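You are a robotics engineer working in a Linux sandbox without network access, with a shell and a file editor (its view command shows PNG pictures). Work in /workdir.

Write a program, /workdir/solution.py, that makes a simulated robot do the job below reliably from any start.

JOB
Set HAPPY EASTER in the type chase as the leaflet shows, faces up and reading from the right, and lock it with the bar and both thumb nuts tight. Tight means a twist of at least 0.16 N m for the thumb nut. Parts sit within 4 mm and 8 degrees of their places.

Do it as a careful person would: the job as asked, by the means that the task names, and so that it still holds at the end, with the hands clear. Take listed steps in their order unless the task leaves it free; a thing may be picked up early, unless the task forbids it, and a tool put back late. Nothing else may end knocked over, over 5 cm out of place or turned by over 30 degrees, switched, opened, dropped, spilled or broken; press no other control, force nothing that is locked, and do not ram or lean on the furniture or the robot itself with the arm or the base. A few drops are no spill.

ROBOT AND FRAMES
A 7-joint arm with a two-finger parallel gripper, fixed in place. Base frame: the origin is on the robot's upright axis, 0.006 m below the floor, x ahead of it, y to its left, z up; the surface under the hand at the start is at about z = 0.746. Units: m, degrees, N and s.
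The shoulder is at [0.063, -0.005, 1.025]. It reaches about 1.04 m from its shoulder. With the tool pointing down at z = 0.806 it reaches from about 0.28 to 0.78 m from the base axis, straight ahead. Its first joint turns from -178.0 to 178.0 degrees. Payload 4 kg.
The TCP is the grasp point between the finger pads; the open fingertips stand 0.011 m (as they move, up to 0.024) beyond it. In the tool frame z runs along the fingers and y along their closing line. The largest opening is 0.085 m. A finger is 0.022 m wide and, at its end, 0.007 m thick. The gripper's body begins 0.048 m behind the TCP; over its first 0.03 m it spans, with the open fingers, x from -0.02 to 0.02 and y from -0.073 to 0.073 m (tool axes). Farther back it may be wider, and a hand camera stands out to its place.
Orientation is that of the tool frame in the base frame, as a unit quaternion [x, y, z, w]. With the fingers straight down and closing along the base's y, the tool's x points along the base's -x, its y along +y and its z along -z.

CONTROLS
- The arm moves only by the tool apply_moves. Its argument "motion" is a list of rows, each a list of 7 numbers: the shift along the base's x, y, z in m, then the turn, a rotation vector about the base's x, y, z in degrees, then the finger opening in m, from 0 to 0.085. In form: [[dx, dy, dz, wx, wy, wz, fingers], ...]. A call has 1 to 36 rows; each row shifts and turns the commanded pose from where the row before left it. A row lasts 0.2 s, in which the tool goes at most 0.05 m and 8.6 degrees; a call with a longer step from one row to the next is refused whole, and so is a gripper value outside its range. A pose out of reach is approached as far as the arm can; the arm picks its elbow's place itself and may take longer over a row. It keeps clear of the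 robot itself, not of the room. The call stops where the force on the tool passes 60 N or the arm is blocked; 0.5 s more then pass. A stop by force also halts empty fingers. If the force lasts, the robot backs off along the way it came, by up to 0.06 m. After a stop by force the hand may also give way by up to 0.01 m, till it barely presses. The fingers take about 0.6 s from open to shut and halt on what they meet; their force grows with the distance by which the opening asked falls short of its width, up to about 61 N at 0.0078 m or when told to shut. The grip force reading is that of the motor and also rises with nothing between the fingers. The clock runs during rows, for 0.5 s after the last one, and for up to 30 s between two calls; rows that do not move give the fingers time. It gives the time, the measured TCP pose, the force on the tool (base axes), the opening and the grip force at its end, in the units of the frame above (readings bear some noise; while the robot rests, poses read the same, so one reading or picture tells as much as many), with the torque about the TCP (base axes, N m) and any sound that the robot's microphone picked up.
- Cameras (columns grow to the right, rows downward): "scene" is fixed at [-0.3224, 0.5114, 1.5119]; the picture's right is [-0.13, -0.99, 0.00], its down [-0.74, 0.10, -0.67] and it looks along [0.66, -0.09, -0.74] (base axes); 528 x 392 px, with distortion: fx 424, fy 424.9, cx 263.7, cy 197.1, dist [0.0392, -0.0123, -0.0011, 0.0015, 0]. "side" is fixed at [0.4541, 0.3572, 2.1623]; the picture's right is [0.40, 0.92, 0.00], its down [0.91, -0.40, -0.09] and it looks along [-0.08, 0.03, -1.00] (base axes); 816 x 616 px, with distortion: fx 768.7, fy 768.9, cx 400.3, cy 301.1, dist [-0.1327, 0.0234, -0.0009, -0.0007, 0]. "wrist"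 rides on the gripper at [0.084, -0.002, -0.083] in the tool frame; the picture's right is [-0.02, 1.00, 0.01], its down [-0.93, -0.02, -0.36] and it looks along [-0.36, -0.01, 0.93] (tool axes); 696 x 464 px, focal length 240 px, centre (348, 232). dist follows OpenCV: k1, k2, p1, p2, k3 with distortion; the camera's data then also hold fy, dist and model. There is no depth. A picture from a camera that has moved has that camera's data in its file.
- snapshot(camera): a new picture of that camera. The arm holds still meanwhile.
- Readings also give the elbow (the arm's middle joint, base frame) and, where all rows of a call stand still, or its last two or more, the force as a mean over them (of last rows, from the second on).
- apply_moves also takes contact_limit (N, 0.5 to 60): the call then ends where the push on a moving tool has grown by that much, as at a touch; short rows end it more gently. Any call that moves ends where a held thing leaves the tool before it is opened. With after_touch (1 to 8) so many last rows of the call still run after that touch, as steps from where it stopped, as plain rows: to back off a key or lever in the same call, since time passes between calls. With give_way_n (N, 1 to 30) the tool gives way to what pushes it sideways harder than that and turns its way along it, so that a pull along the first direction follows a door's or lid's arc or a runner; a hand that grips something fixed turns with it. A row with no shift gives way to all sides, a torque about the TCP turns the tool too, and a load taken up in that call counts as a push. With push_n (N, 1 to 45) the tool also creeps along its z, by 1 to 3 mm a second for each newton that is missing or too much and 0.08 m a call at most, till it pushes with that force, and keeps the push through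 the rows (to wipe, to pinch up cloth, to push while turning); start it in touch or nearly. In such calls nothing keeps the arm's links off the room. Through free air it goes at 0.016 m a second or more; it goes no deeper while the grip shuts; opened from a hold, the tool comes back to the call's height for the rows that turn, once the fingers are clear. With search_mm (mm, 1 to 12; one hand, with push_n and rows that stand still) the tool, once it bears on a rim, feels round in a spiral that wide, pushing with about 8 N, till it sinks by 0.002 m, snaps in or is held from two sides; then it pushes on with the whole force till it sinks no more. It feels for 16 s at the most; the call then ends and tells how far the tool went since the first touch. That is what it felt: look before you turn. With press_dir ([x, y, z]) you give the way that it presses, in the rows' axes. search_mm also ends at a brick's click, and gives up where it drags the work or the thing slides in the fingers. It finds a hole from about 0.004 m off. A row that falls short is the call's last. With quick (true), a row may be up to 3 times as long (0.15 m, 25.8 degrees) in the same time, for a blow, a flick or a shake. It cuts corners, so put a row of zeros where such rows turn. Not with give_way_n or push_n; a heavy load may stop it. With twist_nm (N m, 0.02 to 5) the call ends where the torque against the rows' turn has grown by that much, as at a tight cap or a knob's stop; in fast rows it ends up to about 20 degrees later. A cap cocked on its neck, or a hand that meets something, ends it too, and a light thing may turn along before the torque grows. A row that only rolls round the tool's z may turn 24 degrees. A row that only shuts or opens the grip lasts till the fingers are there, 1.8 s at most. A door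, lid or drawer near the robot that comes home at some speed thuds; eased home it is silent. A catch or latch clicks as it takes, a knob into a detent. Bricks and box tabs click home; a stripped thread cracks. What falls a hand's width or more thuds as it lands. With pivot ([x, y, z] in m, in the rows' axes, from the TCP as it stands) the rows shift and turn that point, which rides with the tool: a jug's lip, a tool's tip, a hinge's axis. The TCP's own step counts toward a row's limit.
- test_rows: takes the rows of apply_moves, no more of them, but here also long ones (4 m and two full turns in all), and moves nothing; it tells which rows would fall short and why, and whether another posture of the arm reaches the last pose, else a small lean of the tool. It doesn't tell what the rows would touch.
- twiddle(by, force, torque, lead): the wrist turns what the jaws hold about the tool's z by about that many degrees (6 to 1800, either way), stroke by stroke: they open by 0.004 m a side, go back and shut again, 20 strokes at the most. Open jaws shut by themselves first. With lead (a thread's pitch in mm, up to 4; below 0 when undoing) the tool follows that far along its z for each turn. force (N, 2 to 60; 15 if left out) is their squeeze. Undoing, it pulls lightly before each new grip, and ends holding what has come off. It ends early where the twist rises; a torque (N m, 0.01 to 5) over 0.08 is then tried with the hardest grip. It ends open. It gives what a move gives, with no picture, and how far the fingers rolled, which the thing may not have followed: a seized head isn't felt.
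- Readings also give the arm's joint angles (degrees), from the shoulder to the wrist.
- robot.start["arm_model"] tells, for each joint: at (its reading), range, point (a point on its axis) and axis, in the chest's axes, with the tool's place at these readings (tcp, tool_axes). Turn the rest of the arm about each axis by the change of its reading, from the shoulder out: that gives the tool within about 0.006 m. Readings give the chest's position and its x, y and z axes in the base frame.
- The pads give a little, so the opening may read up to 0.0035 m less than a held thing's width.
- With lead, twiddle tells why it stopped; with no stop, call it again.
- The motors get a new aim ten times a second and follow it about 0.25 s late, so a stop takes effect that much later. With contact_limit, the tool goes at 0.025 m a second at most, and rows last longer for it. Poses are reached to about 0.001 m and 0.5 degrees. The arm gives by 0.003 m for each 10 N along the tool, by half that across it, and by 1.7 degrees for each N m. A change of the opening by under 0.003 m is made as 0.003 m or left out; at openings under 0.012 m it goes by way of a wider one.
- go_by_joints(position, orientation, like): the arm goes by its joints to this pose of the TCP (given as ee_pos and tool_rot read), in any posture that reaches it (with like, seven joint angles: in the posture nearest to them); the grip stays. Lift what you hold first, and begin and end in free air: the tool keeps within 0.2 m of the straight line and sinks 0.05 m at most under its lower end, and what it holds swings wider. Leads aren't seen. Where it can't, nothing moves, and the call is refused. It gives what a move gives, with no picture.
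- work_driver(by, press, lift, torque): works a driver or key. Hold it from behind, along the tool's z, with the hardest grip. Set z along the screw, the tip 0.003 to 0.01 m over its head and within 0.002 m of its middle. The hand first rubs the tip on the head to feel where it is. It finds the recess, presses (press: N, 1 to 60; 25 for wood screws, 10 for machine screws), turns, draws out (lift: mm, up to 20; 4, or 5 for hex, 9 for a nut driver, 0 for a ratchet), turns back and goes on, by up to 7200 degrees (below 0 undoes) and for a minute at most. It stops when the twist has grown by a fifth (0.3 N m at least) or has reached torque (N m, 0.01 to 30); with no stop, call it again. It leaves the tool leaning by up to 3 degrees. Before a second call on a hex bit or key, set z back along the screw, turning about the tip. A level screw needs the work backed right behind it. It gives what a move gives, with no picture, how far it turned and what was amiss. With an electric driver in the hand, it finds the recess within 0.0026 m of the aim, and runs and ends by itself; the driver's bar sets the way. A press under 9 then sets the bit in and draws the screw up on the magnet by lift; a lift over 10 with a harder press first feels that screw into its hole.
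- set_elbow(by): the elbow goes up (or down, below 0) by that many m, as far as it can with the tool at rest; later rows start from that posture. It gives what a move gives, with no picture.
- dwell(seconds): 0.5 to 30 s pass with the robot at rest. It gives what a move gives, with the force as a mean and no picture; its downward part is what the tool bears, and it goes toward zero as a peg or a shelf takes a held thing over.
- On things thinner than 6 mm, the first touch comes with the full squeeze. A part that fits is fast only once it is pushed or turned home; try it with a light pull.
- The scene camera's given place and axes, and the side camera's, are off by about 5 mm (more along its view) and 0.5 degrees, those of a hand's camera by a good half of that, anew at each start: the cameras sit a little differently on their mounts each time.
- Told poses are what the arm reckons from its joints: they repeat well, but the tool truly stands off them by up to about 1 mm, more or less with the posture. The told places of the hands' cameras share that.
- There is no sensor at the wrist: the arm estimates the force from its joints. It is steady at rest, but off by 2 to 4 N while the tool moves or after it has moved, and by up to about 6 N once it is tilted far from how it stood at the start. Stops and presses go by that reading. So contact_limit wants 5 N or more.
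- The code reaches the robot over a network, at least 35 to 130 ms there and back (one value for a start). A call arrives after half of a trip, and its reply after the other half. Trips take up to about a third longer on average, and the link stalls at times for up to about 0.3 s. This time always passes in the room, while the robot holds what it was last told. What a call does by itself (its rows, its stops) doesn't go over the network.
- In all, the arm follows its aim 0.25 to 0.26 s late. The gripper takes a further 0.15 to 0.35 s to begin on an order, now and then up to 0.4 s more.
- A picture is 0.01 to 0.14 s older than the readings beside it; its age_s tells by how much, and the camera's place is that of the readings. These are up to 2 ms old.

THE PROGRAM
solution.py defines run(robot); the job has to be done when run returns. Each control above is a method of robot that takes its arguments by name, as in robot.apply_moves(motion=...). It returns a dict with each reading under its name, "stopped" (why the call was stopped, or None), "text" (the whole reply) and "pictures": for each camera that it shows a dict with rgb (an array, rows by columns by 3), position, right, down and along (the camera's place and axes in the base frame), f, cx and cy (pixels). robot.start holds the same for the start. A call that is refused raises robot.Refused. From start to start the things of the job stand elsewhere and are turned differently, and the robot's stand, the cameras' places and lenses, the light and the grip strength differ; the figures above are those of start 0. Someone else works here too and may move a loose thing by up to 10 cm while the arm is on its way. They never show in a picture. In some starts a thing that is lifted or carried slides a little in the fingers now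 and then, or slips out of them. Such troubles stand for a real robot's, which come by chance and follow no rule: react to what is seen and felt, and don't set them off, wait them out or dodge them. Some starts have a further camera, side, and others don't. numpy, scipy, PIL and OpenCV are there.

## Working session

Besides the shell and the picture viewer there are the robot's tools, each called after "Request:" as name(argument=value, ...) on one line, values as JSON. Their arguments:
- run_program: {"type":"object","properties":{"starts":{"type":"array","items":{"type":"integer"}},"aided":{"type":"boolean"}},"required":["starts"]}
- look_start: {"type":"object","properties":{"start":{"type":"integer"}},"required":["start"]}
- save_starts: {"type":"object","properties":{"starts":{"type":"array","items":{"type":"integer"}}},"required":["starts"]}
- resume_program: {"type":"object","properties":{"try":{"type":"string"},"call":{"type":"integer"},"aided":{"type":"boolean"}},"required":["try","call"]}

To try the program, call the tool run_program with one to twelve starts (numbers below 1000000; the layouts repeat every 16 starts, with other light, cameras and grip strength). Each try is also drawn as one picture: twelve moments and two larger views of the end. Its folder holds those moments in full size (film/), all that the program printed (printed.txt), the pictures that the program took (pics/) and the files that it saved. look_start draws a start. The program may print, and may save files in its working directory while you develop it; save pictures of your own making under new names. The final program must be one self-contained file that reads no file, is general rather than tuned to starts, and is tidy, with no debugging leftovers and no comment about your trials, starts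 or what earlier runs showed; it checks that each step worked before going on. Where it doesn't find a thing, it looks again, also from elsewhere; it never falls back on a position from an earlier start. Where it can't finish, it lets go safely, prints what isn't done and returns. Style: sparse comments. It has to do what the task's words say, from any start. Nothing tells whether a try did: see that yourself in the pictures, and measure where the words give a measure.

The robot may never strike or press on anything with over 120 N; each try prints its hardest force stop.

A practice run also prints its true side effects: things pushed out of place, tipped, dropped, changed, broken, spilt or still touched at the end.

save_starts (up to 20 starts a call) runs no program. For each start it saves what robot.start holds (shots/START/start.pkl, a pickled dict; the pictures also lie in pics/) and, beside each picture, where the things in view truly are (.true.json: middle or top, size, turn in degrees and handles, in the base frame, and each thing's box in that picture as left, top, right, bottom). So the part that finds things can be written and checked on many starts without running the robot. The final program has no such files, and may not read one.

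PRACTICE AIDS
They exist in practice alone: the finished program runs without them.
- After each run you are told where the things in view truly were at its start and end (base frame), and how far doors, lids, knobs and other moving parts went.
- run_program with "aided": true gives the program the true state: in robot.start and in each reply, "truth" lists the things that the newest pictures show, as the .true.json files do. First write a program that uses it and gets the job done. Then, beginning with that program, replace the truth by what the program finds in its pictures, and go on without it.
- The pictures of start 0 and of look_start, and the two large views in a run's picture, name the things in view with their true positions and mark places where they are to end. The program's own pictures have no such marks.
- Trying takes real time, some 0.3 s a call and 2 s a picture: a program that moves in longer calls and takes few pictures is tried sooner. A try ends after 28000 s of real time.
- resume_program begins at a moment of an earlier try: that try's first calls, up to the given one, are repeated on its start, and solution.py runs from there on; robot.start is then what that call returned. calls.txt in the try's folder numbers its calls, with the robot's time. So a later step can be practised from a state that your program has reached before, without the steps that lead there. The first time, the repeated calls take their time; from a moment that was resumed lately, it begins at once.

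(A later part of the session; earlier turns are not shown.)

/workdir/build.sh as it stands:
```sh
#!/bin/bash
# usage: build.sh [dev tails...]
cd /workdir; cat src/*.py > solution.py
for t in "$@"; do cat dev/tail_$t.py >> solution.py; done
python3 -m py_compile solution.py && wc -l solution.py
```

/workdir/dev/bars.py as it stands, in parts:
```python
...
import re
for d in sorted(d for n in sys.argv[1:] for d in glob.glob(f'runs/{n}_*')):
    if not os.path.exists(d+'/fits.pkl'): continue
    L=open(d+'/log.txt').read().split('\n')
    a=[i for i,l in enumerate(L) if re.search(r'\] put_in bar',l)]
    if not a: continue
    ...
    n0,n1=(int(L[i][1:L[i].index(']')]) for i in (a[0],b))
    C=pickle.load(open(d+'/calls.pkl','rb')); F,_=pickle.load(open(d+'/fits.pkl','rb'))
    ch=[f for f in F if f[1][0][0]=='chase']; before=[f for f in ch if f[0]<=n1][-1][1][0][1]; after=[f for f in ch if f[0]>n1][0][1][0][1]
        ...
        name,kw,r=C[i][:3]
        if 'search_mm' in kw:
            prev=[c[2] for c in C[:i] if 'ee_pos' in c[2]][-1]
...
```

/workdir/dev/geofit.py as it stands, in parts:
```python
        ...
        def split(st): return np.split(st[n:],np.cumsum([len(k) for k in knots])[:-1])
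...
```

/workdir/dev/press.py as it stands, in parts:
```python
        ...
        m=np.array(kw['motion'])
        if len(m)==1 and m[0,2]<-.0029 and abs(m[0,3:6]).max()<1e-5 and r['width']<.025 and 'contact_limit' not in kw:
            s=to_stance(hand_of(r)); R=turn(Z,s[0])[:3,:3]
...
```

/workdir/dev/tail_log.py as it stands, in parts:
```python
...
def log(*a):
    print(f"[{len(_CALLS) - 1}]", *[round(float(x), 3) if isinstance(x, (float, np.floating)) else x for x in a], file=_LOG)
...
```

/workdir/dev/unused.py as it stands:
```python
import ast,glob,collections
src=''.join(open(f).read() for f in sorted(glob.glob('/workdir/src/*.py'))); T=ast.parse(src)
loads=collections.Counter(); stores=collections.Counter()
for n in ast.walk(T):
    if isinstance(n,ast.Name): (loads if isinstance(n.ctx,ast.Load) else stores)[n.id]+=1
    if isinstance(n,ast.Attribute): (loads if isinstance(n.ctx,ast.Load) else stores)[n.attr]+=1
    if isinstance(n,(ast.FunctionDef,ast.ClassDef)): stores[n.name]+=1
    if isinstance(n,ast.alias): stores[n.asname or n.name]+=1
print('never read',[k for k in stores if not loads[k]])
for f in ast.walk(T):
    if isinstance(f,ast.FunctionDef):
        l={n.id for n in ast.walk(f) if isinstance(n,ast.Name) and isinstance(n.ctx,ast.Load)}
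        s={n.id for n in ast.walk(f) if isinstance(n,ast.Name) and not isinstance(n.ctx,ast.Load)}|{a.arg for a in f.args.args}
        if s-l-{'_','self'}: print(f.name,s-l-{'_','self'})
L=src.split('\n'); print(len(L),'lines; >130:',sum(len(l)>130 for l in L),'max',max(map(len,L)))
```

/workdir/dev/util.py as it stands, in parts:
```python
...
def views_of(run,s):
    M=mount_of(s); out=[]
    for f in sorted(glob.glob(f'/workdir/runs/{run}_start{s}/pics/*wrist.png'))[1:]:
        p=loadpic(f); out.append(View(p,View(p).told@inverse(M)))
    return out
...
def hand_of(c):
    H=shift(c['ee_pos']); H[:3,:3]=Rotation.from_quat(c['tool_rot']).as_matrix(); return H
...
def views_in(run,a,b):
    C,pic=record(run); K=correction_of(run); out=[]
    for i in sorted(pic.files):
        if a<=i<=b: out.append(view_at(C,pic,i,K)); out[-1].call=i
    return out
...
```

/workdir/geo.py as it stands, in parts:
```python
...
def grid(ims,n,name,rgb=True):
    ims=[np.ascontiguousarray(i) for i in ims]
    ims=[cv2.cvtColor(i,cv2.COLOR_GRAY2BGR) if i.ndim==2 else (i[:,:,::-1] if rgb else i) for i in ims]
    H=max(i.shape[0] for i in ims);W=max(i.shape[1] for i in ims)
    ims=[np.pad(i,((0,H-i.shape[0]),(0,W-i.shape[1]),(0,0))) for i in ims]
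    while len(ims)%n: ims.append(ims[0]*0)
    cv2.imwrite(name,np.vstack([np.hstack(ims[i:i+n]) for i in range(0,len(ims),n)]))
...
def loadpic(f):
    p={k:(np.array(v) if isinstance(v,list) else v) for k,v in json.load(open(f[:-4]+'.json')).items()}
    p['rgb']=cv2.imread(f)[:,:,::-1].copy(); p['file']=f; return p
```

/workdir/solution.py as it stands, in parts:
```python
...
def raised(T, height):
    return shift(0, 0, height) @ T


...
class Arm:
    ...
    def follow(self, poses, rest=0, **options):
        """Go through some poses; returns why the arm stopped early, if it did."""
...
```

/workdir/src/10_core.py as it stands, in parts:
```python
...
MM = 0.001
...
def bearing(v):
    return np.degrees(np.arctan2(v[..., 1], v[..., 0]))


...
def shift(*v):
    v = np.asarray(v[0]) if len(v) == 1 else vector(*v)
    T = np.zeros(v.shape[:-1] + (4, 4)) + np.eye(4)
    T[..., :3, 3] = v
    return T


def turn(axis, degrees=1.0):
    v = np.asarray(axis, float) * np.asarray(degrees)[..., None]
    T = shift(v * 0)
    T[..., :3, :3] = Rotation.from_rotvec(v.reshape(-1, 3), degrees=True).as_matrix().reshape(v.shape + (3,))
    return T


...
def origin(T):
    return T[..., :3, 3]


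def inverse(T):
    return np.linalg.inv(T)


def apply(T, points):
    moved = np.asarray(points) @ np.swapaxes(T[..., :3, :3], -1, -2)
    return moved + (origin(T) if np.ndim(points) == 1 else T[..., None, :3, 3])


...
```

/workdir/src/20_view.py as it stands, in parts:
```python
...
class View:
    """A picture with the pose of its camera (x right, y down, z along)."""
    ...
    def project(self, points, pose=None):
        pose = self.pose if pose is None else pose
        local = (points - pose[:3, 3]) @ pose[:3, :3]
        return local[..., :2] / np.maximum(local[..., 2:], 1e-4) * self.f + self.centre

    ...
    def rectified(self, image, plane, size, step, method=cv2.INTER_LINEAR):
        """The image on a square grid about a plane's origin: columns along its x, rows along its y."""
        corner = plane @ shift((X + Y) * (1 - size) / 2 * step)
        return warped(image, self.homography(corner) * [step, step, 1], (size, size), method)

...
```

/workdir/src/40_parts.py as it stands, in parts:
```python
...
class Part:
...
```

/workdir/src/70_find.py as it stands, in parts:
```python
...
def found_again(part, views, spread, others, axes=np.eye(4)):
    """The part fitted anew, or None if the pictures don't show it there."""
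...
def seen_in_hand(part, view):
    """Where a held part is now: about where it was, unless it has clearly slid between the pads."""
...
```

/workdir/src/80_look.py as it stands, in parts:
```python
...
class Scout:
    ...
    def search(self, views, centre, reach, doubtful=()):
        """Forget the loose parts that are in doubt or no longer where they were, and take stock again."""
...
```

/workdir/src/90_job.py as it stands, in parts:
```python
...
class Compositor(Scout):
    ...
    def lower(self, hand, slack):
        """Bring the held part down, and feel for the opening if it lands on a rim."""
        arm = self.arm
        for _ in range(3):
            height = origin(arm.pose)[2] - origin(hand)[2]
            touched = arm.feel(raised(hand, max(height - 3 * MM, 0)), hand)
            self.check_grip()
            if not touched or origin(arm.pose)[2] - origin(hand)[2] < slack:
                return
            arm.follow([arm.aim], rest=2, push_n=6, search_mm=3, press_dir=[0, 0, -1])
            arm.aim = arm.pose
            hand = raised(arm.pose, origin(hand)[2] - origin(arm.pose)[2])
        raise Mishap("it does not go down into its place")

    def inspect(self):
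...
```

```bash
cd /workdir && cat > dev/bars2.py <<'EOF'
from dev.util import *
import re
ims=[]
for d in sorted(d for n in sys.argv[1:] for d in glob.glob(f'runs/{n}_*')):
    if not os.path.exists(d+'/fits.pkl') or not glob.glob(d+'/pics/*'): continue
    run=os.path.basename(d); L=open(d+'/log.txt').read().split('\n')
    a=[i for i,l in enumerate(L) if re.search(r'\] put_in bar',l)]
    b=[i for i,l in enumerate(L) if i>a[0] and ' lower [' in l][0]
    n0,n1=(int(L[i][1:L[i].index(']')]) for i in (a[0],b))
    C=pickle.load(open(d+'/calls.pkl','rb')); F,_=pickle.load(open(d+'/fits.pkl','rb'))
    fc=[f for f in F if f[1][0][0]=='chase' and f[0]<=n1][-1]; fb=[f for f in F if f[1][0][0]=='bar' and f[0]<=n1][-1]
    v=views_in(run,fc[0],fc[0])[0]
    chase=found_again(Part(*fc[1][0]),[v],fc[3],[Part(*p) for p in fc[1][1:]]); bar=seen_in_hand(Part(*fb[1][0]),v)
    held=inverse(v.hand)@bar.pose
    k=[i for i in range(fc[0],n1+1) if 'contact_limit' in C[i][1]][0]; touched=any('search_mm' in C[i][1] for i in range(k,n1+1))
    def err(H):
        e=inverse(chase.pose)@H@held; return np.r_[origin(e)/MM,(bearing(e[:3,0])+90)%180-90]
    e0,e1=err(v.hand),err(hand_of(C[k][2]))
    side=(inverse(chase.pose)@v.pose)[:3,3]/MM
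    ims.append((touched,'%s %s look %s end %s eye %s grip x %.0f'%('T' if touched else '-',run[9:].ljust(6),e0.round(1),e1.round(1),side.round(),(inverse(chase.pose)@v.hand)[0,3]/MM)))
for t,s in sorted(ims): print(s)
EOF
python3 -m dev.bars2 027 029 032 039
```

```text
- 129    look [-0.6  0.1 34.3  0.1] end [-0.1 -0.1  0.5  0.3] eye [-76.   2. 143.] grip x -0
- 130    look [-0.6  0.3 34.2  0.2] end [ 0.4  0.2  1.  -0.1] eye [-82.  -6. 148.] grip x 1
- 131    look [-0.2  0.  34.2  0.2] end [0.  0.4 0.2 0.2] eye [ 80.  -2. 145.] grip x -1
- 133    look [ 0.4 -0.  34.2 -0. ] end [ 0.3  0.1  0.  -0. ] eye [ 75.  -1. 144.] grip x -0
- 135    look [-0.2 -0.3 33.6  0. ] end [-0.4 -0.4  0.5  0.1] eye [ 80.  -2. 144.] grip x -1
- 136    look [-0.8 -0.7 33.8 -0.1] end [-0.  -0.   0.5 -0.1] eye [-77.   9. 142.] grip x -1
- 137    look [-0.7  0.5 34.   0. ] end [ 0.   0.   1.4 -0.1] eye [-77.  -3. 145.] grip x -1
- 139    look [-0.1 -0.4 34.   0.4] end [-0.3 -0.3  1.1 -0.1] eye [-75. -10. 148.] grip x 0
- 141    look [-0.5  0.8 34.1  0.1] end [-0.5 -0.3  0.7  0.1] eye [-77.   5. 145.] grip x 0
- 142    look [-0.   0.1 34.  -0.1] end [-0.4  0.   0.2 -0.1] eye [ 83.  10. 143.] grip x -0
- 143    look [ 0.1 -0.1 33.4 -0.1] end [-0.  -0.1  0.3 -0.1] eye [ 77.  -0. 145.] grip x -0
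- 5010   look [-0.8 -0.2 33.9  0.2] end [-0.7  0.2  4.5  0.1] eye [-75.  -1. 142.] grip x -0
- 5011   look [ 0.5  0.3 34.1  0.2] end [-0.1  0.2  0.8 -0.2] eye [ 79.   7. 144.] grip x 0
- 5012   look [ 0.  -0.5 33.5 -0.1] end [-0.1  0.6  1.   0.1] eye [ 74.   2. 142.] grip x -1
- 5014   look [ 0.9 -0.1 33.4  0.2] end [-0.2  0.   0.3  0.2] eye [ 77.  -1. 143.] grip x 1
- 5018   look [-0.6  0.4 34.   0.1] end [0.  0.  0.4 0.1] eye [-52.  -4. 143.] grip x 25
- 5022   look [ 0.1 -0.1 33.8  0.1] end [-0.6  0.1  1.1  0.1] eye [-73.  -4. 140.] grip x -0
- 70001  look [-0.6  0.1 34.3  0.3] end [ 0.   0.2  0.6 -0.2] eye [-73.   4. 141.] grip x 0
- 70004  look [-0.4  0.1 33.6  0.1] end [-0.3  0.   0.5  0.1] eye [ 79.   2. 146.] grip x -0
T 132    look [-0.3  0.5 32.8  0.3] end [-0.4  0.3  7.9  0.3] eye [ 83.  -3. 135.] grip x -0
T 134    look [ 0.7 -0.6 33.9  0. ] end [-0.4  0.3  8.9  0.1] eye [ 80.  -4. 138.] grip x -0
T 138    look [ 0.1 -0.3 33.5  0.3] end [ 0.1 -0.   7.3  0.1] eye [ 65.   3. 145.] grip x -3
T 140    look [ 0.3  0.2 35.  -0.3] end [-0.3  0.   6.4  0.1] eye [ 75.   4. 144.] grip x 0
T 144    look [-0.2 -0.  33.4  0.5] end [-0.1  0.5  9.7  0. ] eye [ 79.  -1. 148.] grip x 0
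T 150    look [ 0.3 -0.4 33.6  0.3] end [-0.2  0.1  9.1 -0. ] eye [ 80.  -2. 141.] grip x -0
T 5008   look [ 0.5 -0.3 34.3  0. ] end [-0.5 -0.7  8.5  0.2] eye [ 79.   4. 145.] grip x -0
T 5009   look [ 0.   0.3 34.1 -0.1] end [ 0.2  0.3  6.5 -0.1] eye [-81.   7. 146.] grip x -1
T 5013   look [ 0.6  0.8 34.5 -0.1] end [-0.   0.4  6.9 -0.1] eye [ 70.  -4. 141.] grip x -0
T 5017   look [-1.  -0.1 33.8  0.1] end [-0.6 -0.4  7.8 -0.1] eye [-75.   1. 139.] grip x -1
T 5023   look [-0.   0.1 34.5  0.2] end [-0.3 -0.2  7.3  0. ] eye [ 83.  -3. 149.] grip x 0
T 5024   look [-0.   0.  33.5  0.3] end [-0.4  0.5  8.2 -0.1] eye [ 82.   3. 144.] grip x 0
T 70000  look [-0.   0.1 33.9  0.3] end [-0.4  0.2  7.5 -0.2] eye [ 74.   2. 140.] grip x 0
T 70003  look [ 0.5 -0.6 33.5  0.1] end [-0.6 -0.2  8.1  0.1] eye [ 82.   2. 145.] grip x 0
T 70006  look [ 0.3 -0.6 34.3 -0.1] end [ 0.2  0.8 13.8 -0.1] eye [ 81.   0. 152.] grip x 1
T 70015  look [ 0.6 -0.5 34.6 -0.1] end [-0.6  0.2  8.5  0.1] eye [ 79.   5. 143.] grip x 1
```

```bash
cd /workdir && python3 - <<'EOF'
import glob,re,collections
cnt=collections.Counter()
for f in glob.glob('runs/0[234]*/log.txt'):
    n=0;kind=None
    for l in open(f):
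        m=re.search(r'\] put_in (\w+)',l)
        if m: kind=m[1] if m[1] in('bar','nut') else 'block'; n=0
        n+='search_mm' in l
        if ' lower [' in l: cnt[kind,n,'fail' if '!!' in l else 'ok']+=1
print(sorted(cnt.items()))
import pickle
c2=collections.Counter()
for f in glob.glob('runs/0[234]*/calls.pkl'):
    C=pickle.load(open(f,'rb')); s=[i for i,c in enumerate(C) if 'search_mm' in c[1]]
    for i in s:
        if i-2 in s: print(f.split('/')[1],i,end='; ')
EOF
```

```text
[(('bar', 0, 'fail'), 1), (('bar', 0, 'ok'), 30), (('bar', 1, 'ok'), 23), (('block', 0, 'fail'), 1), (('block', 0, 'ok'), 633), (('block', 1, 'fail'), 1), (('block', 1, 'ok'), 39), (('block', 2, 'ok'), 1), (('nut', 0, 'ok'), 94), (('nut', 1, 'ok'), 6)]
039_start70006 179; 039_start70006 181; 026_start22 744; 026_start22 746; 026_start22 769; 029_start135 335; 029_start135 337; 
```

```bash
cd /workdir && python3 - <<'EOF'
from dev.ed import *
sub('90','''        for _ in range(3):
            height = origin(arm.pose)[2] - origin(hand)[2]
''','''        for on_rim in (False, True):
            if on_rim:
                arm.follow([arm.aim], rest=2, push_n=6, search_mm=3, press_dir=[0, 0, -1])
                arm.aim = arm.pose
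                hand = raised(arm.pose, origin(hand)[2] - origin(arm.pose)[2])
            height = origin(arm.pose)[2] - origin(hand)[2]
''','''                return
            arm.follow([arm.aim], rest=2, push_n=6, search_mm=3, press_dir=[0, 0, -1])
            arm.aim = arm.pose
            hand = raised(arm.pose, origin(hand)[2] - origin(arm.pose)[2])
''','''                return
''')
EOF
grep -n "def lower" -A 16 src/90_job.py; ./build.sh; python3 dev/unused.py; awk 'length>140' solution.py | wc -l; grep -n "open(\|pickle\|print(" solution.py; head -20 solution.py; cp solution.py dev/sol_042.py; df -h /workdir | tail -1
```

```text
205:    def lower(self, hand, slack):
206-        """Bring the held part down, and feel for the opening if it lands on a rim."""
207-        arm = self.arm
208-        for on_rim in (False, True):
209-            if on_rim:
210-                arm.follow([arm.aim], rest=2, push_n=6, search_mm=3, press_dir=[0, 0, -1])
211-                arm.aim = arm.pose
212-                hand = raised(arm.pose, origin(hand)[2] - origin(arm.pose)[2])
213-            height = origin(arm.pose)[2] - origin(hand)[2]
214-            touched = arm.feel(raised(hand, max(height - 3 * MM, 0)), hand)
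215-            self.check_grip()
216-            if not touched or origin(arm.pose)[2] - origin(hand)[2] < slack:
217-                return
218-        raise Mishap("it does not go down into its place")
219-
220-    def inspect(self):
221-        """Look the seated parts over, and seat again any that has left its place."""
2018 solution.py
never read ['__init__', '_']
2019 lines; >130: 14 max 142
2
2013:        print("HAPPY EASTER is set and both nuts are tight.")
2016:        print(f"Stopped: {trouble}. Not done: {', '.join(left.elements()) or 'the last check'}.")
"""Set HAPPY EASTER in the type chase and lock it with the bar and both thumb nuts."""
import collections
import contextlib
import copy
import functools
import itertools

import cv2
import numpy as np
from scipy import ndimage
from scipy.spatial.transform import Rotation

MM = 0.001
X, Y, Z = np.eye(3)


class Mishap(Exception):
    """A step did not work."""


/dev/vda        252G   15G   67G  18% /
```

Request:
run_program(starts=[81001,81002,81003,81004,81005,81006,81007,81008,81009,81010,81011,81012])

```text
start 81001: the program ran to its end; ended at 1646 s after 948 calls; force stops 0; side effects: none; picture: runs/042_start81001/film.png
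truly, at the start (base frame, m): type chase middle [0.386, 0.384, 0.754], turned 19.0 degrees; daisy ornament block middle [0.313, 0.672, 0.752], turned 67.0 degrees; letter h block middle [0.615, 0.159, 0.76], turned -170.0 degrees; letter a block middle [0.006, 0.559, 0.752], turned -25.0 degrees; letter p block middle [0.665, 0.172, 0.76], turned 116.0 degrees; letter p block middle [0.35, 0.126, 0.752], turned -175.0 degrees; letter y block middle [0.492, 0.181, 0.76], turned 19.0 degrees; daisy ornament block middle [0.262, 0.551, 0.76], turned 61.0 degrees; letter e block middle [0.192, 0.619, 0.76], turned 82.0 degrees; letter a block middle [0.381, 0.197, 0.752], turned 146.0 degrees; letter s block middle [0.265, 0.728, 0.752], turned 87.0 degrees; letter t block middle [0.692, 0.212, 0.75], turned 94.0 degrees; letter e block middle [0.17, 0.72, 0.749], turned -136.0 degrees; letter r block middle [0.147, 0.444, 0.76], turned -135.0 degrees; egg ornament block middle [0.046, 0.524, 0.752], turned 39.0 degrees; lock bar middle [0.52, 0.298, 0.751], turned 39.0 degrees
truly, at the end (base frame, m): type chase middle [0.387, 0.386, 0.754], turned 19.0 degrees; daisy ornament block middle [0.325, 0.391, 0.757], turned 19.0 degrees; letter h block middle [0.417, 0.422, 0.757], turned 19.0 degrees; letter a block middle [0.432, 0.374, 0.757], turned 19.0 degrees; letter p block middle [0.361, 0.403, 0.757], turned 19.0 degrees; letter p block middle [0.378, 0.409, 0.757], turned 19.0 degrees; letter y block middle [0.342, 0.397, 0.757], turned 19.0 degrees; daisy ornament block middle [0.434, 0.428, 0.757], turned 19.0 degrees; letter e block middle [0.45, 0.381, 0.757], turned 19.0 degrees; letter a block middle [0.397, 0.415, 0.757], turned 19.0 degrees; letter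 s block middle [0.414, 0.368, 0.757], turned 19.0 degrees; letter t block middle [0.396, 0.363, 0.757], turned 19.0 degrees; letter e block middle [0.379, 0.356, 0.757], turned 19.0 degrees; letter r block middle [0.361, 0.35, 0.757], turned 19.0 degrees; egg ornament block middle [0.341, 0.344, 0.757], turned 19.0 degrees; lock bar middle [0.386, 0.386, 0.751], turned 19.0 degrees
HAPPY EASTER is set and both nuts are tight.

start 81002: the program ran to its end; ended at 1328 s after 847 calls; force stops 0; side effects: none; picture: runs/042_start81002/film.png
truly, at the start (base frame, m): type chase middle [0.434, -0.034, 0.745], turned 9.0 degrees; daisy ornament block middle [0.637, 0.262, 0.743], turned 162.0 degrees; letter h block middle [0.523, 0.192, 0.751], turned -11.0 degrees; letter a block middle [0.506, -0.297, 0.751], turned 131.0 degrees; letter p block middle [0.31, 0.157, 0.743], turned -36.0 degrees; letter p block middle [0.381, -0.173, 0.751], turned 23.0 degrees; letter y block middle [0.5, -0.186, 0.751], turned 135.0 degrees; daisy ornament block middle [0.403, 0.359, 0.751], turned 53.0 degrees; letter e block middle [0.439, -0.253, 0.751], turned -51.0 degrees; letter a block middle [0.292, -0.178, 0.743], turned 82.0 degrees; letter s block middle [0.464, 0.123, 0.743], turned -18.0 degrees; letter t block middle [0.432, -0.327, 0.751], turned 66.0 degrees; letter e block middle [0.328, 0.323, 0.743], turned -76.0 degrees; letter r block middle [0.381, 0.144, 0.751], turned 129.0 degrees; egg ornament block middle [0.618, 0.354, 0.743], turned -161.0 degrees; lock bar middle [0.584, -0.226, 0.738], turned 80.0 degrees
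truly, at the end (base frame, m): type chase middle [0.435, -0.033, 0.745], turned 7.0 degrees; daisy ornament block middle [0.484, -0.003, 0.748], turned 7.0 degrees; letter h block middle [0.468, -0.006, 0.748], turned 7.0 degrees; letter a block middle [0.472, -0.05, 0.748], turned 7.0 degrees; letter p block middle [0.415, -0.013, 0.748], turned 7.0 degrees; letter p block middle [0.432, -0.011, 0.748], turned 7.0 degrees; letter y block middle [0.398, -0.015, 0.748], turned 7.0 degrees; daisy ornament block middle [0.38, -0.017, 0.748], turned 7.0 degrees; letter e block middle [0.489, -0.049, 0.748], turned 7.0 degrees; letter a block middle [0.449, -0.008, 0.748], turned 7.0 degrees; letter s block middle [0.455, -0.053, 0.748], turned 7.0 degrees; letter t block middle [0.439, -0.055, 0.748], turned 7.0 degrees; letter e block middle [0.423, -0.057, 0.748], turned 7.0 degrees; letter r block middle [0.406, -0.06, 0.748], turned 7.0 degrees; egg ornament block middle [0.388, -0.061, 0.748], turned 8.0 degrees; lock bar middle [0.435, -0.033, 0.743], turned 7.0 degrees
HAPPY EASTER is set and both nuts are tight.

start 81003: the program ran to its end; ended at 1554 s after 929 calls; force stops 0; side effects: none; picture: runs/042_start81003/film.png
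truly, at the start (base frame, m): type chase middle [0.604, 0.065, 0.751], turned 114.0 degrees; daisy ornament block middle [0.37, 0.248, 0.749], turned -78.0 degrees; letter h block middle [0.519, -0.302, 0.758], turned 112.0 degrees; letter a block middle [0.696, 0.46, 0.749], turned 144.0 degrees; letter p block middle [0.365, 0.366, 0.749], turned 37.0 degrees; letter p block middle [0.345, -0.146, 0.749], turned 108.0 degrees; letter y block middle [0.672, 0.23, 0.749], turned -6.0 degrees; daisy ornament block middle [0.354, -0.065, 0.749], turned 58.0 degrees; letter e block middle [0.372, 0.455, 0.749], turned 71.0 degrees; letter a block middle [0.345, -0.297, 0.749], turned 144.0 degrees; letter s block middle [0.569, 0.434, 0.758], turned -97.0 degrees; letter t block middle [0.515, -0.097, 0.758], turned 113.0 degrees; letter e block middle [0.432, 0.274, 0.758], turned 170.0 degrees; letter r block middle [0.575, -0.107, 0.758], turned 166.0 degrees; egg ornament block middle [0.65, 0.377, 0.749], turned 143.0 degrees; lock bar middle [0.677, -0.225, 0.749], turned 29.0 degrees
truly, at the end (base frame, m): type chase middle [0.6, 0.062, 0.751], turned 115.0 degrees; daisy ornament block middle [0.602, 0.005, 0.754], turned -65.0 degrees; letter h block middle [0.563, 0.085, 0.754], turned 115.0 degrees; letter a block middle [0.572, 0.068, 0.754], turned 115.0 degrees; letter p block middle [0.587, 0.036, 0.754], turned 115.0 degrees; letter p block middle [0.58, 0.052, 0.754], turned 115.0 degrees; letter y block middle [0.594, 0.02, 0.754], turned 115.0 degrees; daisy ornament block middle [0.557, 0.1, 0.754], turned 115.0 degrees; letter e block middle [0.627, 0.057, 0.754], turned 115.0 degrees; letter a block middle [0.606, 0.103, 0.754], turned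 115.0 degrees; letter s block middle [0.613, 0.088, 0.754], turned 115.0 degrees; letter t block middle [0.62, 0.073, 0.754], turned 115.0 degrees; letter e block middle [0.598, 0.119, 0.754], turned 115.0 degrees; letter r block middle [0.634, 0.042, 0.754], turned 115.0 degrees; egg ornament block middle [0.643, 0.025, 0.754], turned 115.0 degrees; lock bar middle [0.599, 0.062, 0.749], turned -65.0 degrees
HAPPY EASTER is set and both nuts are tight.

start 81004: the program ran to its end; ended at 1295 s after 782 calls; force stops 0; side effects: none; picture: runs/042_start81004/film.png
truly, at the start (base frame, m): type chase middle [0.443, -0.056, 0.758], turned 147.0 degrees; daisy ornament block middle [0.374, 0.289, 0.764], turned 127.0 degrees; letter h block middle [0.27, -0.244, 0.756], turned 166.0 degrees; letter a block middle [0.503, 0.293, 0.764], turned -30.0 degrees; letter p block middle [0.552, 0.078, 0.756], turned 27.0 degrees; letter p block middle [0.366, -0.432, 0.764], turned 96.0 degrees; letter y block middle [0.312, 0.251, 0.756], turned 124.0 degrees; daisy ornament block middle [0.259, -0.377, 0.756], turned -19.0 degrees; letter e block middle [0.636, 0.285, 0.756], turned -139.0 degrees; letter a block middle [0.582, -0.191, 0.756], turned 120.0 degrees; letter s block middle [0.427, 0.095, 0.753], turned -139.0 degrees; letter t block middle [0.587, -0.299, 0.756], turned 82.0 degrees; letter e block middle [0.627, 0.175, 0.756], turned -52.0 degrees; letter r block middle [0.329, -0.337, 0.764], turned 158.0 degrees; egg ornament block middle [0.618, 0.111, 0.756], turned -45.0 degrees; lock bar middle [0.532, -0.382, 0.759], turned -49.0 degrees
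truly, at the end (base frame, m): type chase middle [0.44, -0.058, 0.758], turned 149.0 degrees; daisy ornament block middle [0.383, -0.05, 0.761], turned -31.0 degrees; letter h block middle [0.397, -0.058, 0.761], turned 149.0 degrees; letter a block middle [0.422, -0.02, 0.761], turned 149.0 degrees; letter p block middle [0.428, -0.077, 0.761], turned 149.0 degrees; letter p block middle [0.443, -0.086, 0.761], turned 149.0 degrees; letter y block middle [0.458, -0.095, 0.761], turned 149.0 degrees; daisy ornament block middle [0.471, -0.104, 0.761], turned -32.0 degrees; letter e block middle [0.465, -0.046, 0.761], turned 149.0 degrees; letter a block middle [0.413, -0.068, 0.761], turned 149.0 degrees; letter s block middle [0.437, -0.029, 0.761], turned 149.0 degrees; letter t block middle [0.45, -0.038, 0.761], turned 149.0 degrees; letter e block middle [0.407, -0.011, 0.761], turned 149.0 degrees; letter r block middle [0.479, -0.055, 0.761], turned 149.0 degrees; egg ornament block middle [0.495, -0.065, 0.761], turned 148.0 degrees; lock bar middle [0.439, -0.058, 0.756], turned -31.0 degrees
HAPPY EASTER is set and both nuts are tight.

start 81005: the program ran to its end; ended at 1872 s after 1076 calls; force stops 0; side effects: none; picture: runs/042_start81005/film.png
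truly, at the start (base frame, m): type chase middle [0.398, 0.409, 0.75], turned -126.0 degrees; daisy ornament block middle [0.209, 0.389, 0.748], turned -163.0 degrees; letter h block middle [0.769, 0.228, 0.748], turned 97.0 degrees; letter a block middle [0.134, 0.555, 0.755], turned 54.0 degrees; letter p block middle [0.022, 0.564, 0.748], turned -155.0 degrees; letter p block middle [0.634, 0.364, 0.748], turned -134.0 degrees; letter y block middle [0.341, 0.593, 0.755], turned 21.0 degrees; daisy ornament block middle [0.653, 0.047, 0.748], turned 129.0 degrees; letter e block middle [0.24, 0.443, 0.755], turned -178.0 degrees; letter a block middle [0.47, 0.086, 0.748], turned 115.0 degrees; letter s block middle [0.202, 0.69, 0.755], turned -149.0 degrees; letter t block middle [0.533, 0.008, 0.748], turned 97.0 degrees; letter e block middle [0.16, 0.45, 0.748], turned 34.0 degrees; letter r block middle [0.396, 0.168, 0.748], turned 160.0 degrees; egg ornament block middle [0.11, 0.496, 0.748], turned -151.0 degrees; lock bar middle [0.545, 0.293, 0.75], turned 161.0 degrees
truly, at the end (base frame, m): type chase middle [0.399, 0.408, 0.75], turned -127.0 degrees; daisy ornament block middle [0.384, 0.346, 0.753], turned -127.0 degrees; letter h block middle [0.395, 0.361, 0.753], turned 53.0 degrees; letter a block middle [0.408, 0.377, 0.753], turned -127.0 degrees; letter p block middle [0.431, 0.408, 0.753], turned -127.0 degrees; letter p block middle [0.42, 0.393, 0.753], turned -127.0 degrees; letter y block middle [0.443, 0.423, 0.753], turned -127.0 degrees; daisy ornament block middle [0.454, 0.439, 0.753], turned 53.0 degrees; letter e block middle [0.344, 0.377, 0.753], turned -127.0 degrees; letter a block middle [0.356, 0.392, 0.753],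 turned -127.0 degrees; letter s block middle [0.368, 0.407, 0.753], turned -127.0 degrees; letter t block middle [0.378, 0.422, 0.753], turned -127.0 degrees; letter e block middle [0.389, 0.437, 0.753], turned -127.0 degrees; letter r block middle [0.4, 0.452, 0.753], turned -127.0 degrees; egg ornament block middle [0.413, 0.467, 0.753], turned -127.0 degrees; lock bar middle [0.399, 0.407, 0.747], turned 53.0 degrees
HAPPY EASTER is set and both nuts are tight.

start 81006: the program ran to its end; ended at 1412 s after 841 calls; force stops 0; side effects: none; picture: runs/042_start81006/film.png
truly, at the start (base frame, m): type chase middle [0.338, 0.438, 0.751], turned -150.0 degrees; daisy ornament block middle [0.128, 0.471, 0.746], turned -156.0 degrees; letter h block middle [0.59, 0.139, 0.749], turned 125.0 degrees; letter a block middle [0.302, 0.682, 0.749], turned 79.0 degrees; letter p block middle [0.162, 0.568, 0.758], turned -164.0 degrees; letter p block middle [0.642, 0.323, 0.75], turned 134.0 degrees; letter y block middle [0.202, 0.77, 0.749], turned -160.0 degrees; daisy ornament block middle [0.348, 0.17, 0.749], turned -2.0 degrees; letter e block middle [0.497, 0.396, 0.758], turned 164.0 degrees; letter a block middle [0.572, 0.419, 0.749], turned -170.0 degrees; letter s block middle [0.018, 0.698, 0.758], turned -13.0 degrees; letter t block middle [0.39, 0.356, 0.747], turned 115.0 degrees; letter e block middle [0.053, 0.482, 0.749], turned -81.0 degrees; letter r block middle [0.099, 0.706, 0.758], turned -43.0 degrees; egg ornament block middle [-0.052, 0.607, 0.749], turned -117.0 degrees; lock bar middle [0.542, 0.316, 0.752], turned 148.0 degrees
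truly, at the end (base frame, m): type chase middle [0.339, 0.439, 0.751], turned -150.0 degrees; daisy ornament block middle [0.303, 0.391, 0.754], turned -150.0 degrees; letter h block middle [0.318, 0.4, 0.754], turned -150.0 degrees; letter a block middle [0.296, 0.442, 0.754], turned -150.0 degrees; letter p block middle [0.351, 0.419, 0.754], turned -150.0 degrees; letter p block middle [0.366, 0.427, 0.754], turned -150.0 degrees; letter y block middle [0.381, 0.436, 0.754], turned -150.0 degrees; daisy ornament block middle [0.396, 0.444, 0.754], turned -150.0 degrees; letter e block middle [0.281, 0.432, 0.754], turned -150.0 degrees; letter a block middle [0.335, 0.409, 0.754], turned -150.0 degrees; letter s block middle [0.311, 0.45, 0.754], turned -150.0 degrees; letter t block middle [0.326, 0.458, 0.754], turned -150.0 degrees; letter e block middle [0.341, 0.467, 0.754], turned -150.0 degrees; letter r block middle [0.356, 0.476, 0.754], turned -150.0 degrees; egg ornament block middle [0.373, 0.484, 0.754], turned -150.0 degrees; lock bar middle [0.339, 0.439, 0.749], turned -150.0 degrees
HAPPY EASTER is set and both nuts are tight.

start 81007: the program ran to its end; ended at 1231 s after 769 calls; force stops 0; side effects: none; picture: runs/042_start81007/film.png
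truly, at the start (base frame, m): type chase middle [0.361, 0.358, 0.746], turned -97.0 degrees; daisy ornament block middle [0.235, 0.623, 0.74], turned -21.0 degrees; letter h block middle [0.661, 0.056, 0.748], turned 85.0 degrees; letter a block middle [0.113, 0.394, 0.744], turned -41.0 degrees; letter p block middle [0.33, 0.583, 0.744], turned 116.0 degrees; letter p block middle [0.141, 0.456, 0.752], turned -89.0 degrees; letter y block middle [0.02, 0.424, 0.744], turned 72.0 degrees; daisy ornament block middle [0.422, 0.122, 0.744], turned -49.0 degrees; letter e block middle [0.261, 0.649, 0.744], turned -41.0 degrees; letter a block middle [0.481, 0.036, 0.744], turned 143.0 degrees; letter s block middle [0.114, 0.643, 0.752], turned -124.0 degrees; letter t block middle [0.49, 0.175, 0.752], turned 11.0 degrees; letter e block middle [0.519, 0.094, 0.752], turned -6.0 degrees; letter r block middle [0.442, 0.084, 0.744], turned -93.0 degrees; egg ornament block middle [0.125, 0.605, 0.752], turned 32.0 degrees; lock bar middle [0.661, 0.27, 0.744], turned -167.0 degrees
truly, at the end (base frame, m): type chase middle [0.362, 0.357, 0.746], turned -97.0 degrees; daisy ornament block middle [0.393, 0.407, 0.749], turned 83.0 degrees; letter h block middle [0.381, 0.316, 0.749], turned 83.0 degrees; letter a block middle [0.384, 0.336, 0.749], turned -97.0 degrees; letter p block middle [0.386, 0.354, 0.749], turned -97.0 degrees; letter p block middle [0.388, 0.372, 0.749], turned -97.0 degrees; letter y block middle [0.391, 0.39, 0.749], turned -97.0 degrees; daisy ornament block middle [0.379, 0.299, 0.749], turned 83.0 degrees; letter e block middle [0.332, 0.306, 0.749], turned -97.0 degrees; letter a block middle [0.334, 0.324, 0.749], turned -97.0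 degrees; letter s block middle [0.336, 0.341, 0.749], turned -97.0 degrees; letter t block middle [0.339, 0.359, 0.749], turned -97.0 degrees; letter e block middle [0.341, 0.376, 0.749], turned -97.0 degrees; letter r block middle [0.343, 0.394, 0.749], turned -97.0 degrees; egg ornament block middle [0.345, 0.412, 0.749], turned -96.0 degrees; lock bar middle [0.363, 0.356, 0.743], turned 83.0 degrees
HAPPY EASTER is set and both nuts are tight.

start 81008: the program ran to its end; ended at 1681 s after 1095 calls; force stops 0; side effects: none; picture: runs/042_start81008/film.png
truly, at the start (base frame, m): type chase middle [0.435, 0.503, 0.76], turned -102.0 degrees; daisy ornament block middle [0.255, 0.823, 0.758], turned -58.0 degrees; letter h block middle [0.304, 0.679, 0.766], turned 99.0 degrees; letter a block middle [0.575, 0.123, 0.766], turned 1.0 degrees; letter p block middle [0.522, 0.217, 0.766], turned 17.0 degrees; letter p block middle [0.129, 0.695, 0.766], turned 30.0 degrees; letter y block middle [0.297, 0.563, 0.766], turned -39.0 degrees; daisy ornament block middle [0.652, 0.426, 0.758], turned -43.0 degrees; letter e block middle [0.341, 0.763, 0.758], turned 29.0 degrees; letter a block middle [0.696, 0.343, 0.758], turned -62.0 degrees; letter s block middle [0.022, 0.643, 0.758], turned 115.0 degrees; letter t block middle [0.419, 0.186, 0.758], turned -70.0 degrees; letter e block middle [0.214, 0.589, 0.766], turned 31.0 degrees; letter r block middle [0.456, 0.153, 0.758], turned 32.0 degrees; egg ornament block middle [0.359, 0.72, 0.758], turned 111.0 degrees; lock bar middle [0.605, 0.324, 0.76], turned 128.0 degrees
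truly, at the end (base frame, m): type chase middle [0.436, 0.505, 0.76], turned -103.0 degrees; daisy ornament block middle [0.474, 0.554, 0.763], turned -103.0 degrees; letter h block middle [0.451, 0.46, 0.763], turned -103.0 degrees; letter a block middle [0.457, 0.48, 0.763], turned -103.0 degrees; letter p block middle [0.461, 0.499, 0.763], turned -103.0 degrees; letter p block middle [0.466, 0.517, 0.763], turned -103.0 degrees; letter y block middle [0.47, 0.536, 0.763], turned -103.0 degrees; daisy ornament block middle [0.447, 0.442, 0.763], turned -103.0 degrees; letter e block middle [0.416, 0.527, 0.763], turned -103.0 degrees; letter a block middle [0.403, 0.473, 0.763], turned -103.0 degrees; letter s block middle [0.407, 0.491, 0.763], turned -103.0 degrees; letter t block middle [0.411, 0.509, 0.763], turned -103.0 degrees; letter e block middle [0.399, 0.454, 0.763], turned -103.0 degrees; letter r block middle [0.42, 0.545, 0.763], turned -103.0 degrees; egg ornament block middle [0.424, 0.564, 0.763], turned -103.0 degrees; lock bar middle [0.437, 0.504, 0.757], turned 77.0 degrees
HAPPY EASTER is set and both nuts are tight.

start 81009: the program ran to its end; ended at 1079 s after 697 calls; force stops 0; side effects: none; picture: runs/042_start81009/film.png
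truly, at the start (base frame, m): type chase middle [0.326, 0.437, 0.763], turned -119.0 degrees; daisy ornament block middle [0.264, 0.644, 0.769], turned -170.0 degrees; letter h block middle [0.36, 0.295, 0.761], turned 125.0 degrees; letter a block middle [0.112, 0.708, 0.769], turned 106.0 degrees; letter p block middle [0.551, 0.16, 0.769], turned -42.0 degrees; letter p block middle [0.337, 0.253, 0.761], turned -162.0 degrees; letter y block middle [0.25, 0.583, 0.761], turned -139.0 degrees; daisy ornament block middle [0.543, 0.453, 0.761], turned 176.0 degrees; letter e block middle [0.273, 0.707, 0.761], turned -94.0 degrees; letter a block middle [0.442, 0.38, 0.761], turned -116.0 degrees; letter s block middle [-0.025, 0.657, 0.769], turned 23.0 degrees; letter t block middle [0.134, 0.553, 0.769], turned -122.0 degrees; letter e block middle [0.188, 0.72, 0.769], turned 96.0 degrees; letter r block middle [0.529, 0.098, 0.761], turned -72.0 degrees; egg ornament block middle [0.063, 0.526, 0.761], turned 139.0 degrees; lock bar middle [0.585, 0.301, 0.763], turned 124.0 degrees
truly, at the end (base frame, m): type chase middle [0.326, 0.437, 0.763], turned -119.0 degrees; daisy ornament block middle [0.32, 0.377, 0.766], turned -119.0 degrees; letter h block middle [0.329, 0.392, 0.766], turned 61.0 degrees; letter a block middle [0.288, 0.416, 0.766], turned -119.0 degrees; letter p block middle [0.356, 0.442, 0.766], turned -119.0 degrees; letter p block middle [0.347, 0.426, 0.766], turned -119.0 degrees; letter y block middle [0.365, 0.458, 0.766], turned -119.0 degrees; daisy ornament block middle [0.374, 0.474, 0.766], turned -119.0 degrees; letter e block middle [0.279, 0.4, 0.766], turned -119.0 degrees; letter a block middle [0.338, 0.41, 0.766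], turned -119.0 degrees; letter s block middle [0.296, 0.433, 0.766], turned -119.0 degrees; letter t block middle [0.304, 0.448, 0.766], turned -119.0 degrees; letter e block middle [0.313, 0.463, 0.766], turned -119.0 degrees; letter r block middle [0.321, 0.479, 0.766], turned -119.0 degrees; egg ornament block middle [0.331, 0.496, 0.766], turned -118.0 degrees; lock bar middle [0.326, 0.437, 0.76], turned 61.0 degrees
HAPPY EASTER is set and both nuts are tight.

start 81010: the program ran to its end; ended at 1117 s after 714 calls; force stops 0; side effects: none; picture: runs/042_start81010/film.png
truly, at the start (base frame, m): type chase middle [0.498, 0.004, 0.751], turned 133.0 degrees; daisy ornament block middle [0.593, 0.315, 0.756], turned 142.0 degrees; letter h block middle [0.59, -0.217, 0.749], turned 136.0 degrees; letter a block middle [0.328, 0.276, 0.749], turned -66.0 degrees; letter p block middle [0.345, 0.375, 0.749], turned 81.0 degrees; letter p block middle [0.274, -0.257, 0.749], turned 95.0 degrees; letter y block middle [0.424, -0.291, 0.756], turned -116.0 degrees; daisy ornament block middle [0.325, -0.196, 0.749], turned 112.0 degrees; letter e block middle [0.585, 0.214, 0.756], turned -75.0 degrees; letter a block middle [0.517, 0.187, 0.756], turned -117.0 degrees; letter s block middle [0.457, 0.186, 0.756], turned -65.0 degrees; letter t block middle [0.278, -0.184, 0.749], turned -118.0 degrees; letter e block middle [0.558, 0.316, 0.756], turned -8.0 degrees; letter r block middle [0.592, -0.162, 0.749], turned -53.0 degrees; egg ornament block middle [0.658, 0.223, 0.749], turned 105.0 degrees; lock bar middle [0.504, -0.317, 0.751], turned -75.0 degrees
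truly, at the end (base frame, m): type chase middle [0.498, 0.004, 0.751], turned 133.0 degrees; daisy ornament block middle [0.518, -0.055, 0.754], turned 133.0 degrees; letter h block middle [0.453, 0.015, 0.754], turned -47.0 degrees; letter a block middle [0.49, 0.048, 0.754], turned 133.0 degrees; letter p block middle [0.493, -0.027, 0.754], turned 133.0 degrees; letter p block middle [0.481, -0.013, 0.754], turned 133.0 degrees; letter y block middle [0.506, -0.041, 0.754], turned 133.0 degrees; daisy ornament block middle [0.441, 0.029, 0.754], turned -47.0 degrees; letter e block middle [0.477, 0.061, 0.754], turned 133.0 degrees; letter a block middle [0.467, 0.001, 0.754], turned 133.0 degrees; letter s block middle [0.503, 0.035, 0.754], turned 133.0 degrees; letter t block middle [0.515, 0.021, 0.754], turned 133.0 degrees; letter e block middle [0.527, 0.008, 0.754], turned 133.0 degrees; letter r block middle [0.54, -0.005, 0.754], turned 133.0 degrees; egg ornament block middle [0.553, -0.019, 0.754], turned 133.0 degrees; lock bar middle [0.498, 0.004, 0.748], turned 133.0 degrees
HAPPY EASTER is set and both nuts are tight.

start 81011: the program ran to its end; ended at 1225 s after 782 calls; force stops 0; side effects: none; picture: runs/042_start81011/film.png
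truly, at the start (base frame, m): type chase middle [0.371, 0.375, 0.754], turned -103.0 degrees; daisy ornament block middle [0.309, 0.624, 0.752], turned 58.0 degrees; letter h block middle [0.653, 0.205, 0.752], turned 61.0 degrees; letter a block middle [0.191, 0.438, 0.755], turned 17.0 degrees; letter p block middle [0.053, 0.605, 0.759], turned -41.0 degrees; letter p block middle [0.569, 0.25, 0.759], turned 100.0 degrees; letter y block middle [0.506, 0.087, 0.759], turned -156.0 degrees; daisy ornament block middle [0.418, 0.193, 0.759], turned 153.0 degrees; letter e block middle [-0.007, 0.521, 0.752], turned -42.0 degrees; letter a block middle [0.612, 0.29, 0.752], turned 72.0 degrees; letter s block middle [0.234, 0.715, 0.752], turned -32.0 degrees; letter t block middle [0.492, 0.028, 0.759], turned -153.0 degrees; letter e block middle [0.157, 0.4, 0.752], turned -77.0 degrees; letter r block middle [0.224, 0.493, 0.759], turned -51.0 degrees; egg ornament block middle [0.329, 0.576, 0.752], turned -79.0 degrees; lock bar middle [0.524, 0.208, 0.754], turned 142.0 degrees
truly, at the end (base frame, m): type chase middle [0.371, 0.375, 0.754], turned -103.0 degrees; daisy ornament block middle [0.408, 0.422, 0.757], turned -104.0 degrees; letter h block middle [0.386, 0.332, 0.757], turned -103.0 degrees; letter a block middle [0.391, 0.352, 0.757], turned -103.0 degrees; letter p block middle [0.399, 0.387, 0.757], turned -103.0 degrees; letter p block middle [0.395, 0.37, 0.757], turned -103.0 degrees; letter y block middle [0.403, 0.405, 0.757], turned -103.0 degrees; daisy ornament block middle [0.382, 0.315, 0.757], turned 77.0 degrees; letter e block middle [0.351, 0.397, 0.757], turned -103.0 degrees; letter a block middle [0.339, 0.345, 0.757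], turned -103.0 degrees; letter s block middle [0.343, 0.362, 0.757], turned -103.0 degrees; letter t block middle [0.347, 0.38, 0.757], turned -103.0 degrees; letter e block middle [0.334, 0.327, 0.757], turned -103.0 degrees; letter r block middle [0.355, 0.414, 0.757], turned -103.0 degrees; egg ornament block middle [0.359, 0.432, 0.757], turned -103.0 degrees; lock bar middle [0.371, 0.376, 0.751], turned -104.0 degrees
HAPPY EASTER is set and both nuts are tight.

start 81012: the program ran to its end; ended at 1378 s after 903 calls; force stops 0; side effects: none; picture: runs/042_start81012/film.png
truly, at the start (base frame, m): type chase middle [0.434, 0.377, 0.745], turned -52.0 degrees; daisy ornament block middle [0.08, 0.437, 0.743], turned 59.0 degrees; letter h block middle [0.259, 0.554, 0.751], turned 166.0 degrees; letter a block middle [0.483, 0.193, 0.751], turned -125.0 degrees; letter p block middle [0.247, 0.719, 0.743], turned 9.0 degrees; letter p block middle [0.224, 0.459, 0.751], turned -168.0 degrees; letter y block middle [0.339, 0.474, 0.743], turned 46.0 degrees; daisy ornament block middle [0.601, -0.006, 0.751], turned -19.0 degrees; letter e block middle [0.097, 0.542, 0.751], turned -178.0 degrees; letter a block middle [0.403, 0.072, 0.743], turned 140.0 degrees; letter s block middle [0.283, 0.417, 0.743], turned 122.0 degrees; letter t block middle [0.353, 0.13, 0.743], turned 113.0 degrees; letter e block middle [0.156, 0.657, 0.751], turned -65.0 degrees; letter r block middle [0.692, 0.207, 0.743], turned 34.0 degrees; egg ornament block middle [0.505, 0.137, 0.751], turned -147.0 degrees; lock bar middle [0.632, 0.151, 0.745], turned 135.0 degrees
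truly, at the end (base frame, m): type chase middle [0.436, 0.377, 0.745], turned -53.0 degrees; daisy ornament block middle [0.486, 0.349, 0.748], turned -53.0 degrees; letter h block middle [0.475, 0.362, 0.748], turned -53.0 degrees; letter a block middle [0.464, 0.377, 0.748], turned -53.0 degrees; letter p block middle [0.443, 0.405, 0.748], turned -53.0 degrees; letter p block middle [0.453, 0.391, 0.748], turned -53.0 degrees; letter y block middle [0.433, 0.419, 0.748], turned -53.0 degrees; daisy ornament block middle [0.423, 0.432, 0.748], turned -53.0 degrees; letter e block middle [0.449, 0.322, 0.748], turned -53.0 degrees; letter a block middle [0.438, 0.336, 0.748], turned -53.0 degrees; letter s block middle [0.428, 0.349, 0.748], turned -53.0 degrees; letter t block middle [0.418, 0.363, 0.748], turned -53.0 degrees; letter e block middle [0.409, 0.376, 0.748], turned -53.0 degrees; letter r block middle [0.398, 0.39, 0.748], turned -52.0 degrees; egg ornament block middle [0.387, 0.403, 0.748], turned -53.0 degrees; lock bar middle [0.436, 0.377, 0.743], turned -53.0 degrees
HAPPY EASTER is set and both nuts are tight.
```

```bash
cd /workdir; cmp solution.py dev/sol_042.py && echo same; ls runs/042_start81001 runs/042_start81001/film; ls runs/042_start81001/pics | wc -l; ls runs/042_start81001/pics | tail -3; tail -22 runs/042_start81001/calls.txt | tr '\n' ';'; cat $(ls runs/042_start81001/pics/*wrist.json | tail -1) | head -c 600
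```

```text
same
runs/042_start81001:
calls.txt
film
film.png
pics
printed.txt
solution.py

runs/042_start81001/film:
00_0s.png
01_39s.png
02_96s.png
03_153s.png
04_262s.png
05_383s.png
06_600s.png
07_826s.png
08_1074s.png
09_1259s.png
10_1472s.png
11_1646s.png
730
995_wrist.png
998_wrist.json
998_wrist.png
927 1620.6 s apply_moves;928 1620.6 s snapshot;929 1621.8 s apply_moves;930 1622.7 s apply_moves;931 1622.7 s snapshot;932 1624.9 s apply_moves;933 1624.9 s snapshot;934 1626.6 s apply_moves;935 1626.7 s snapshot;936 1630.0 s apply_moves;937 1630.0 s snapshot;938 1632.2 s apply_moves;939 1632.3 s snapshot;940 1634.4 s apply_moves;941 1634.4 s snapshot;942 1636.3 s apply_moves;943 1636.3 s snapshot;944 1639.1 s apply_moves;945 1639.2 s snapshot;946 1641.3 s apply_moves;947 1644.7 s apply_moves;948 1646.3 s go_by_joints;{"position": [0.3172, 0.3601, 0.9867], "right": [0.1167, 0.9885, -0.097], "down": [0.8994, -0.0638, 0.4326], "along": [0.4214, -0.1377, -0.8964], "f": 227.5, "cx": 348.0, "cy": 232.0, "age_s": 0.033}
```

```bash
cd /workdir && cat > dev/ends.py <<'EOF'
from dev.util import *
END={81001:(.387,.386,.754,19),81002:(.435,-.033,.745,7),81003:(.6,.062,.751,115),81004:(.44,-.058,.758,149),81005:(.399,.408,.75,-127),81006:(.339,.439,.751,-150),
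81007:(.362,.357,.746,-97),81008:(.436,.505,.76,-103),81009:(.326,.437,.763,-119),81010:(.498,.004,.751,133),81011:(.371,.375,.754,-103),81012:(.436,.377,.745,-53)}
A,B=[],[]
for s,(x,y,z,yaw) in END.items():
    d=f'runs/042_start{s}'; F=sorted(glob.glob(d+'/pics/*wrist.png'),key=lambda f:int(os.path.basename(f).split('_')[0]))[-5:]
    plane=shift(x,y,z+.008)@turn(Z,yaw); V=[View(loadpic(f)) for f in F]
    v=min(V,key=lambda v:apply(inverse(plane),v.eye)[1]+1*(abs(v.project(apply(plane,np.array([[.12,0,0],[-.12,0,0]])))-v.centre)>v.centre).any())
    im=np.ascontiguousarray(v.rectified(v.rgb,plane,430,.6*MM)[::-1][110:320]); cv2.putText(im,str(s),(4,16),0,.5,(255,255,0),1); A.append(im)
    film=sorted(glob.glob(d+'/film/*.png')); pair=[cv2.resize(cv2.imread(f)[...,::-1],(330,245),interpolation=cv2.INTER_AREA) for f in (film[0],film[-1])]
    im=np.hstack(pair); cv2.putText(im,str(s),(4,16),0,.5,(255,255,0),1); B.append(im)
grid(A,3,'v/a.jpg'); grid(B,2,'v/b.jpg')
EOF
python3 -m dev.ends
```

```text
(no output)
```

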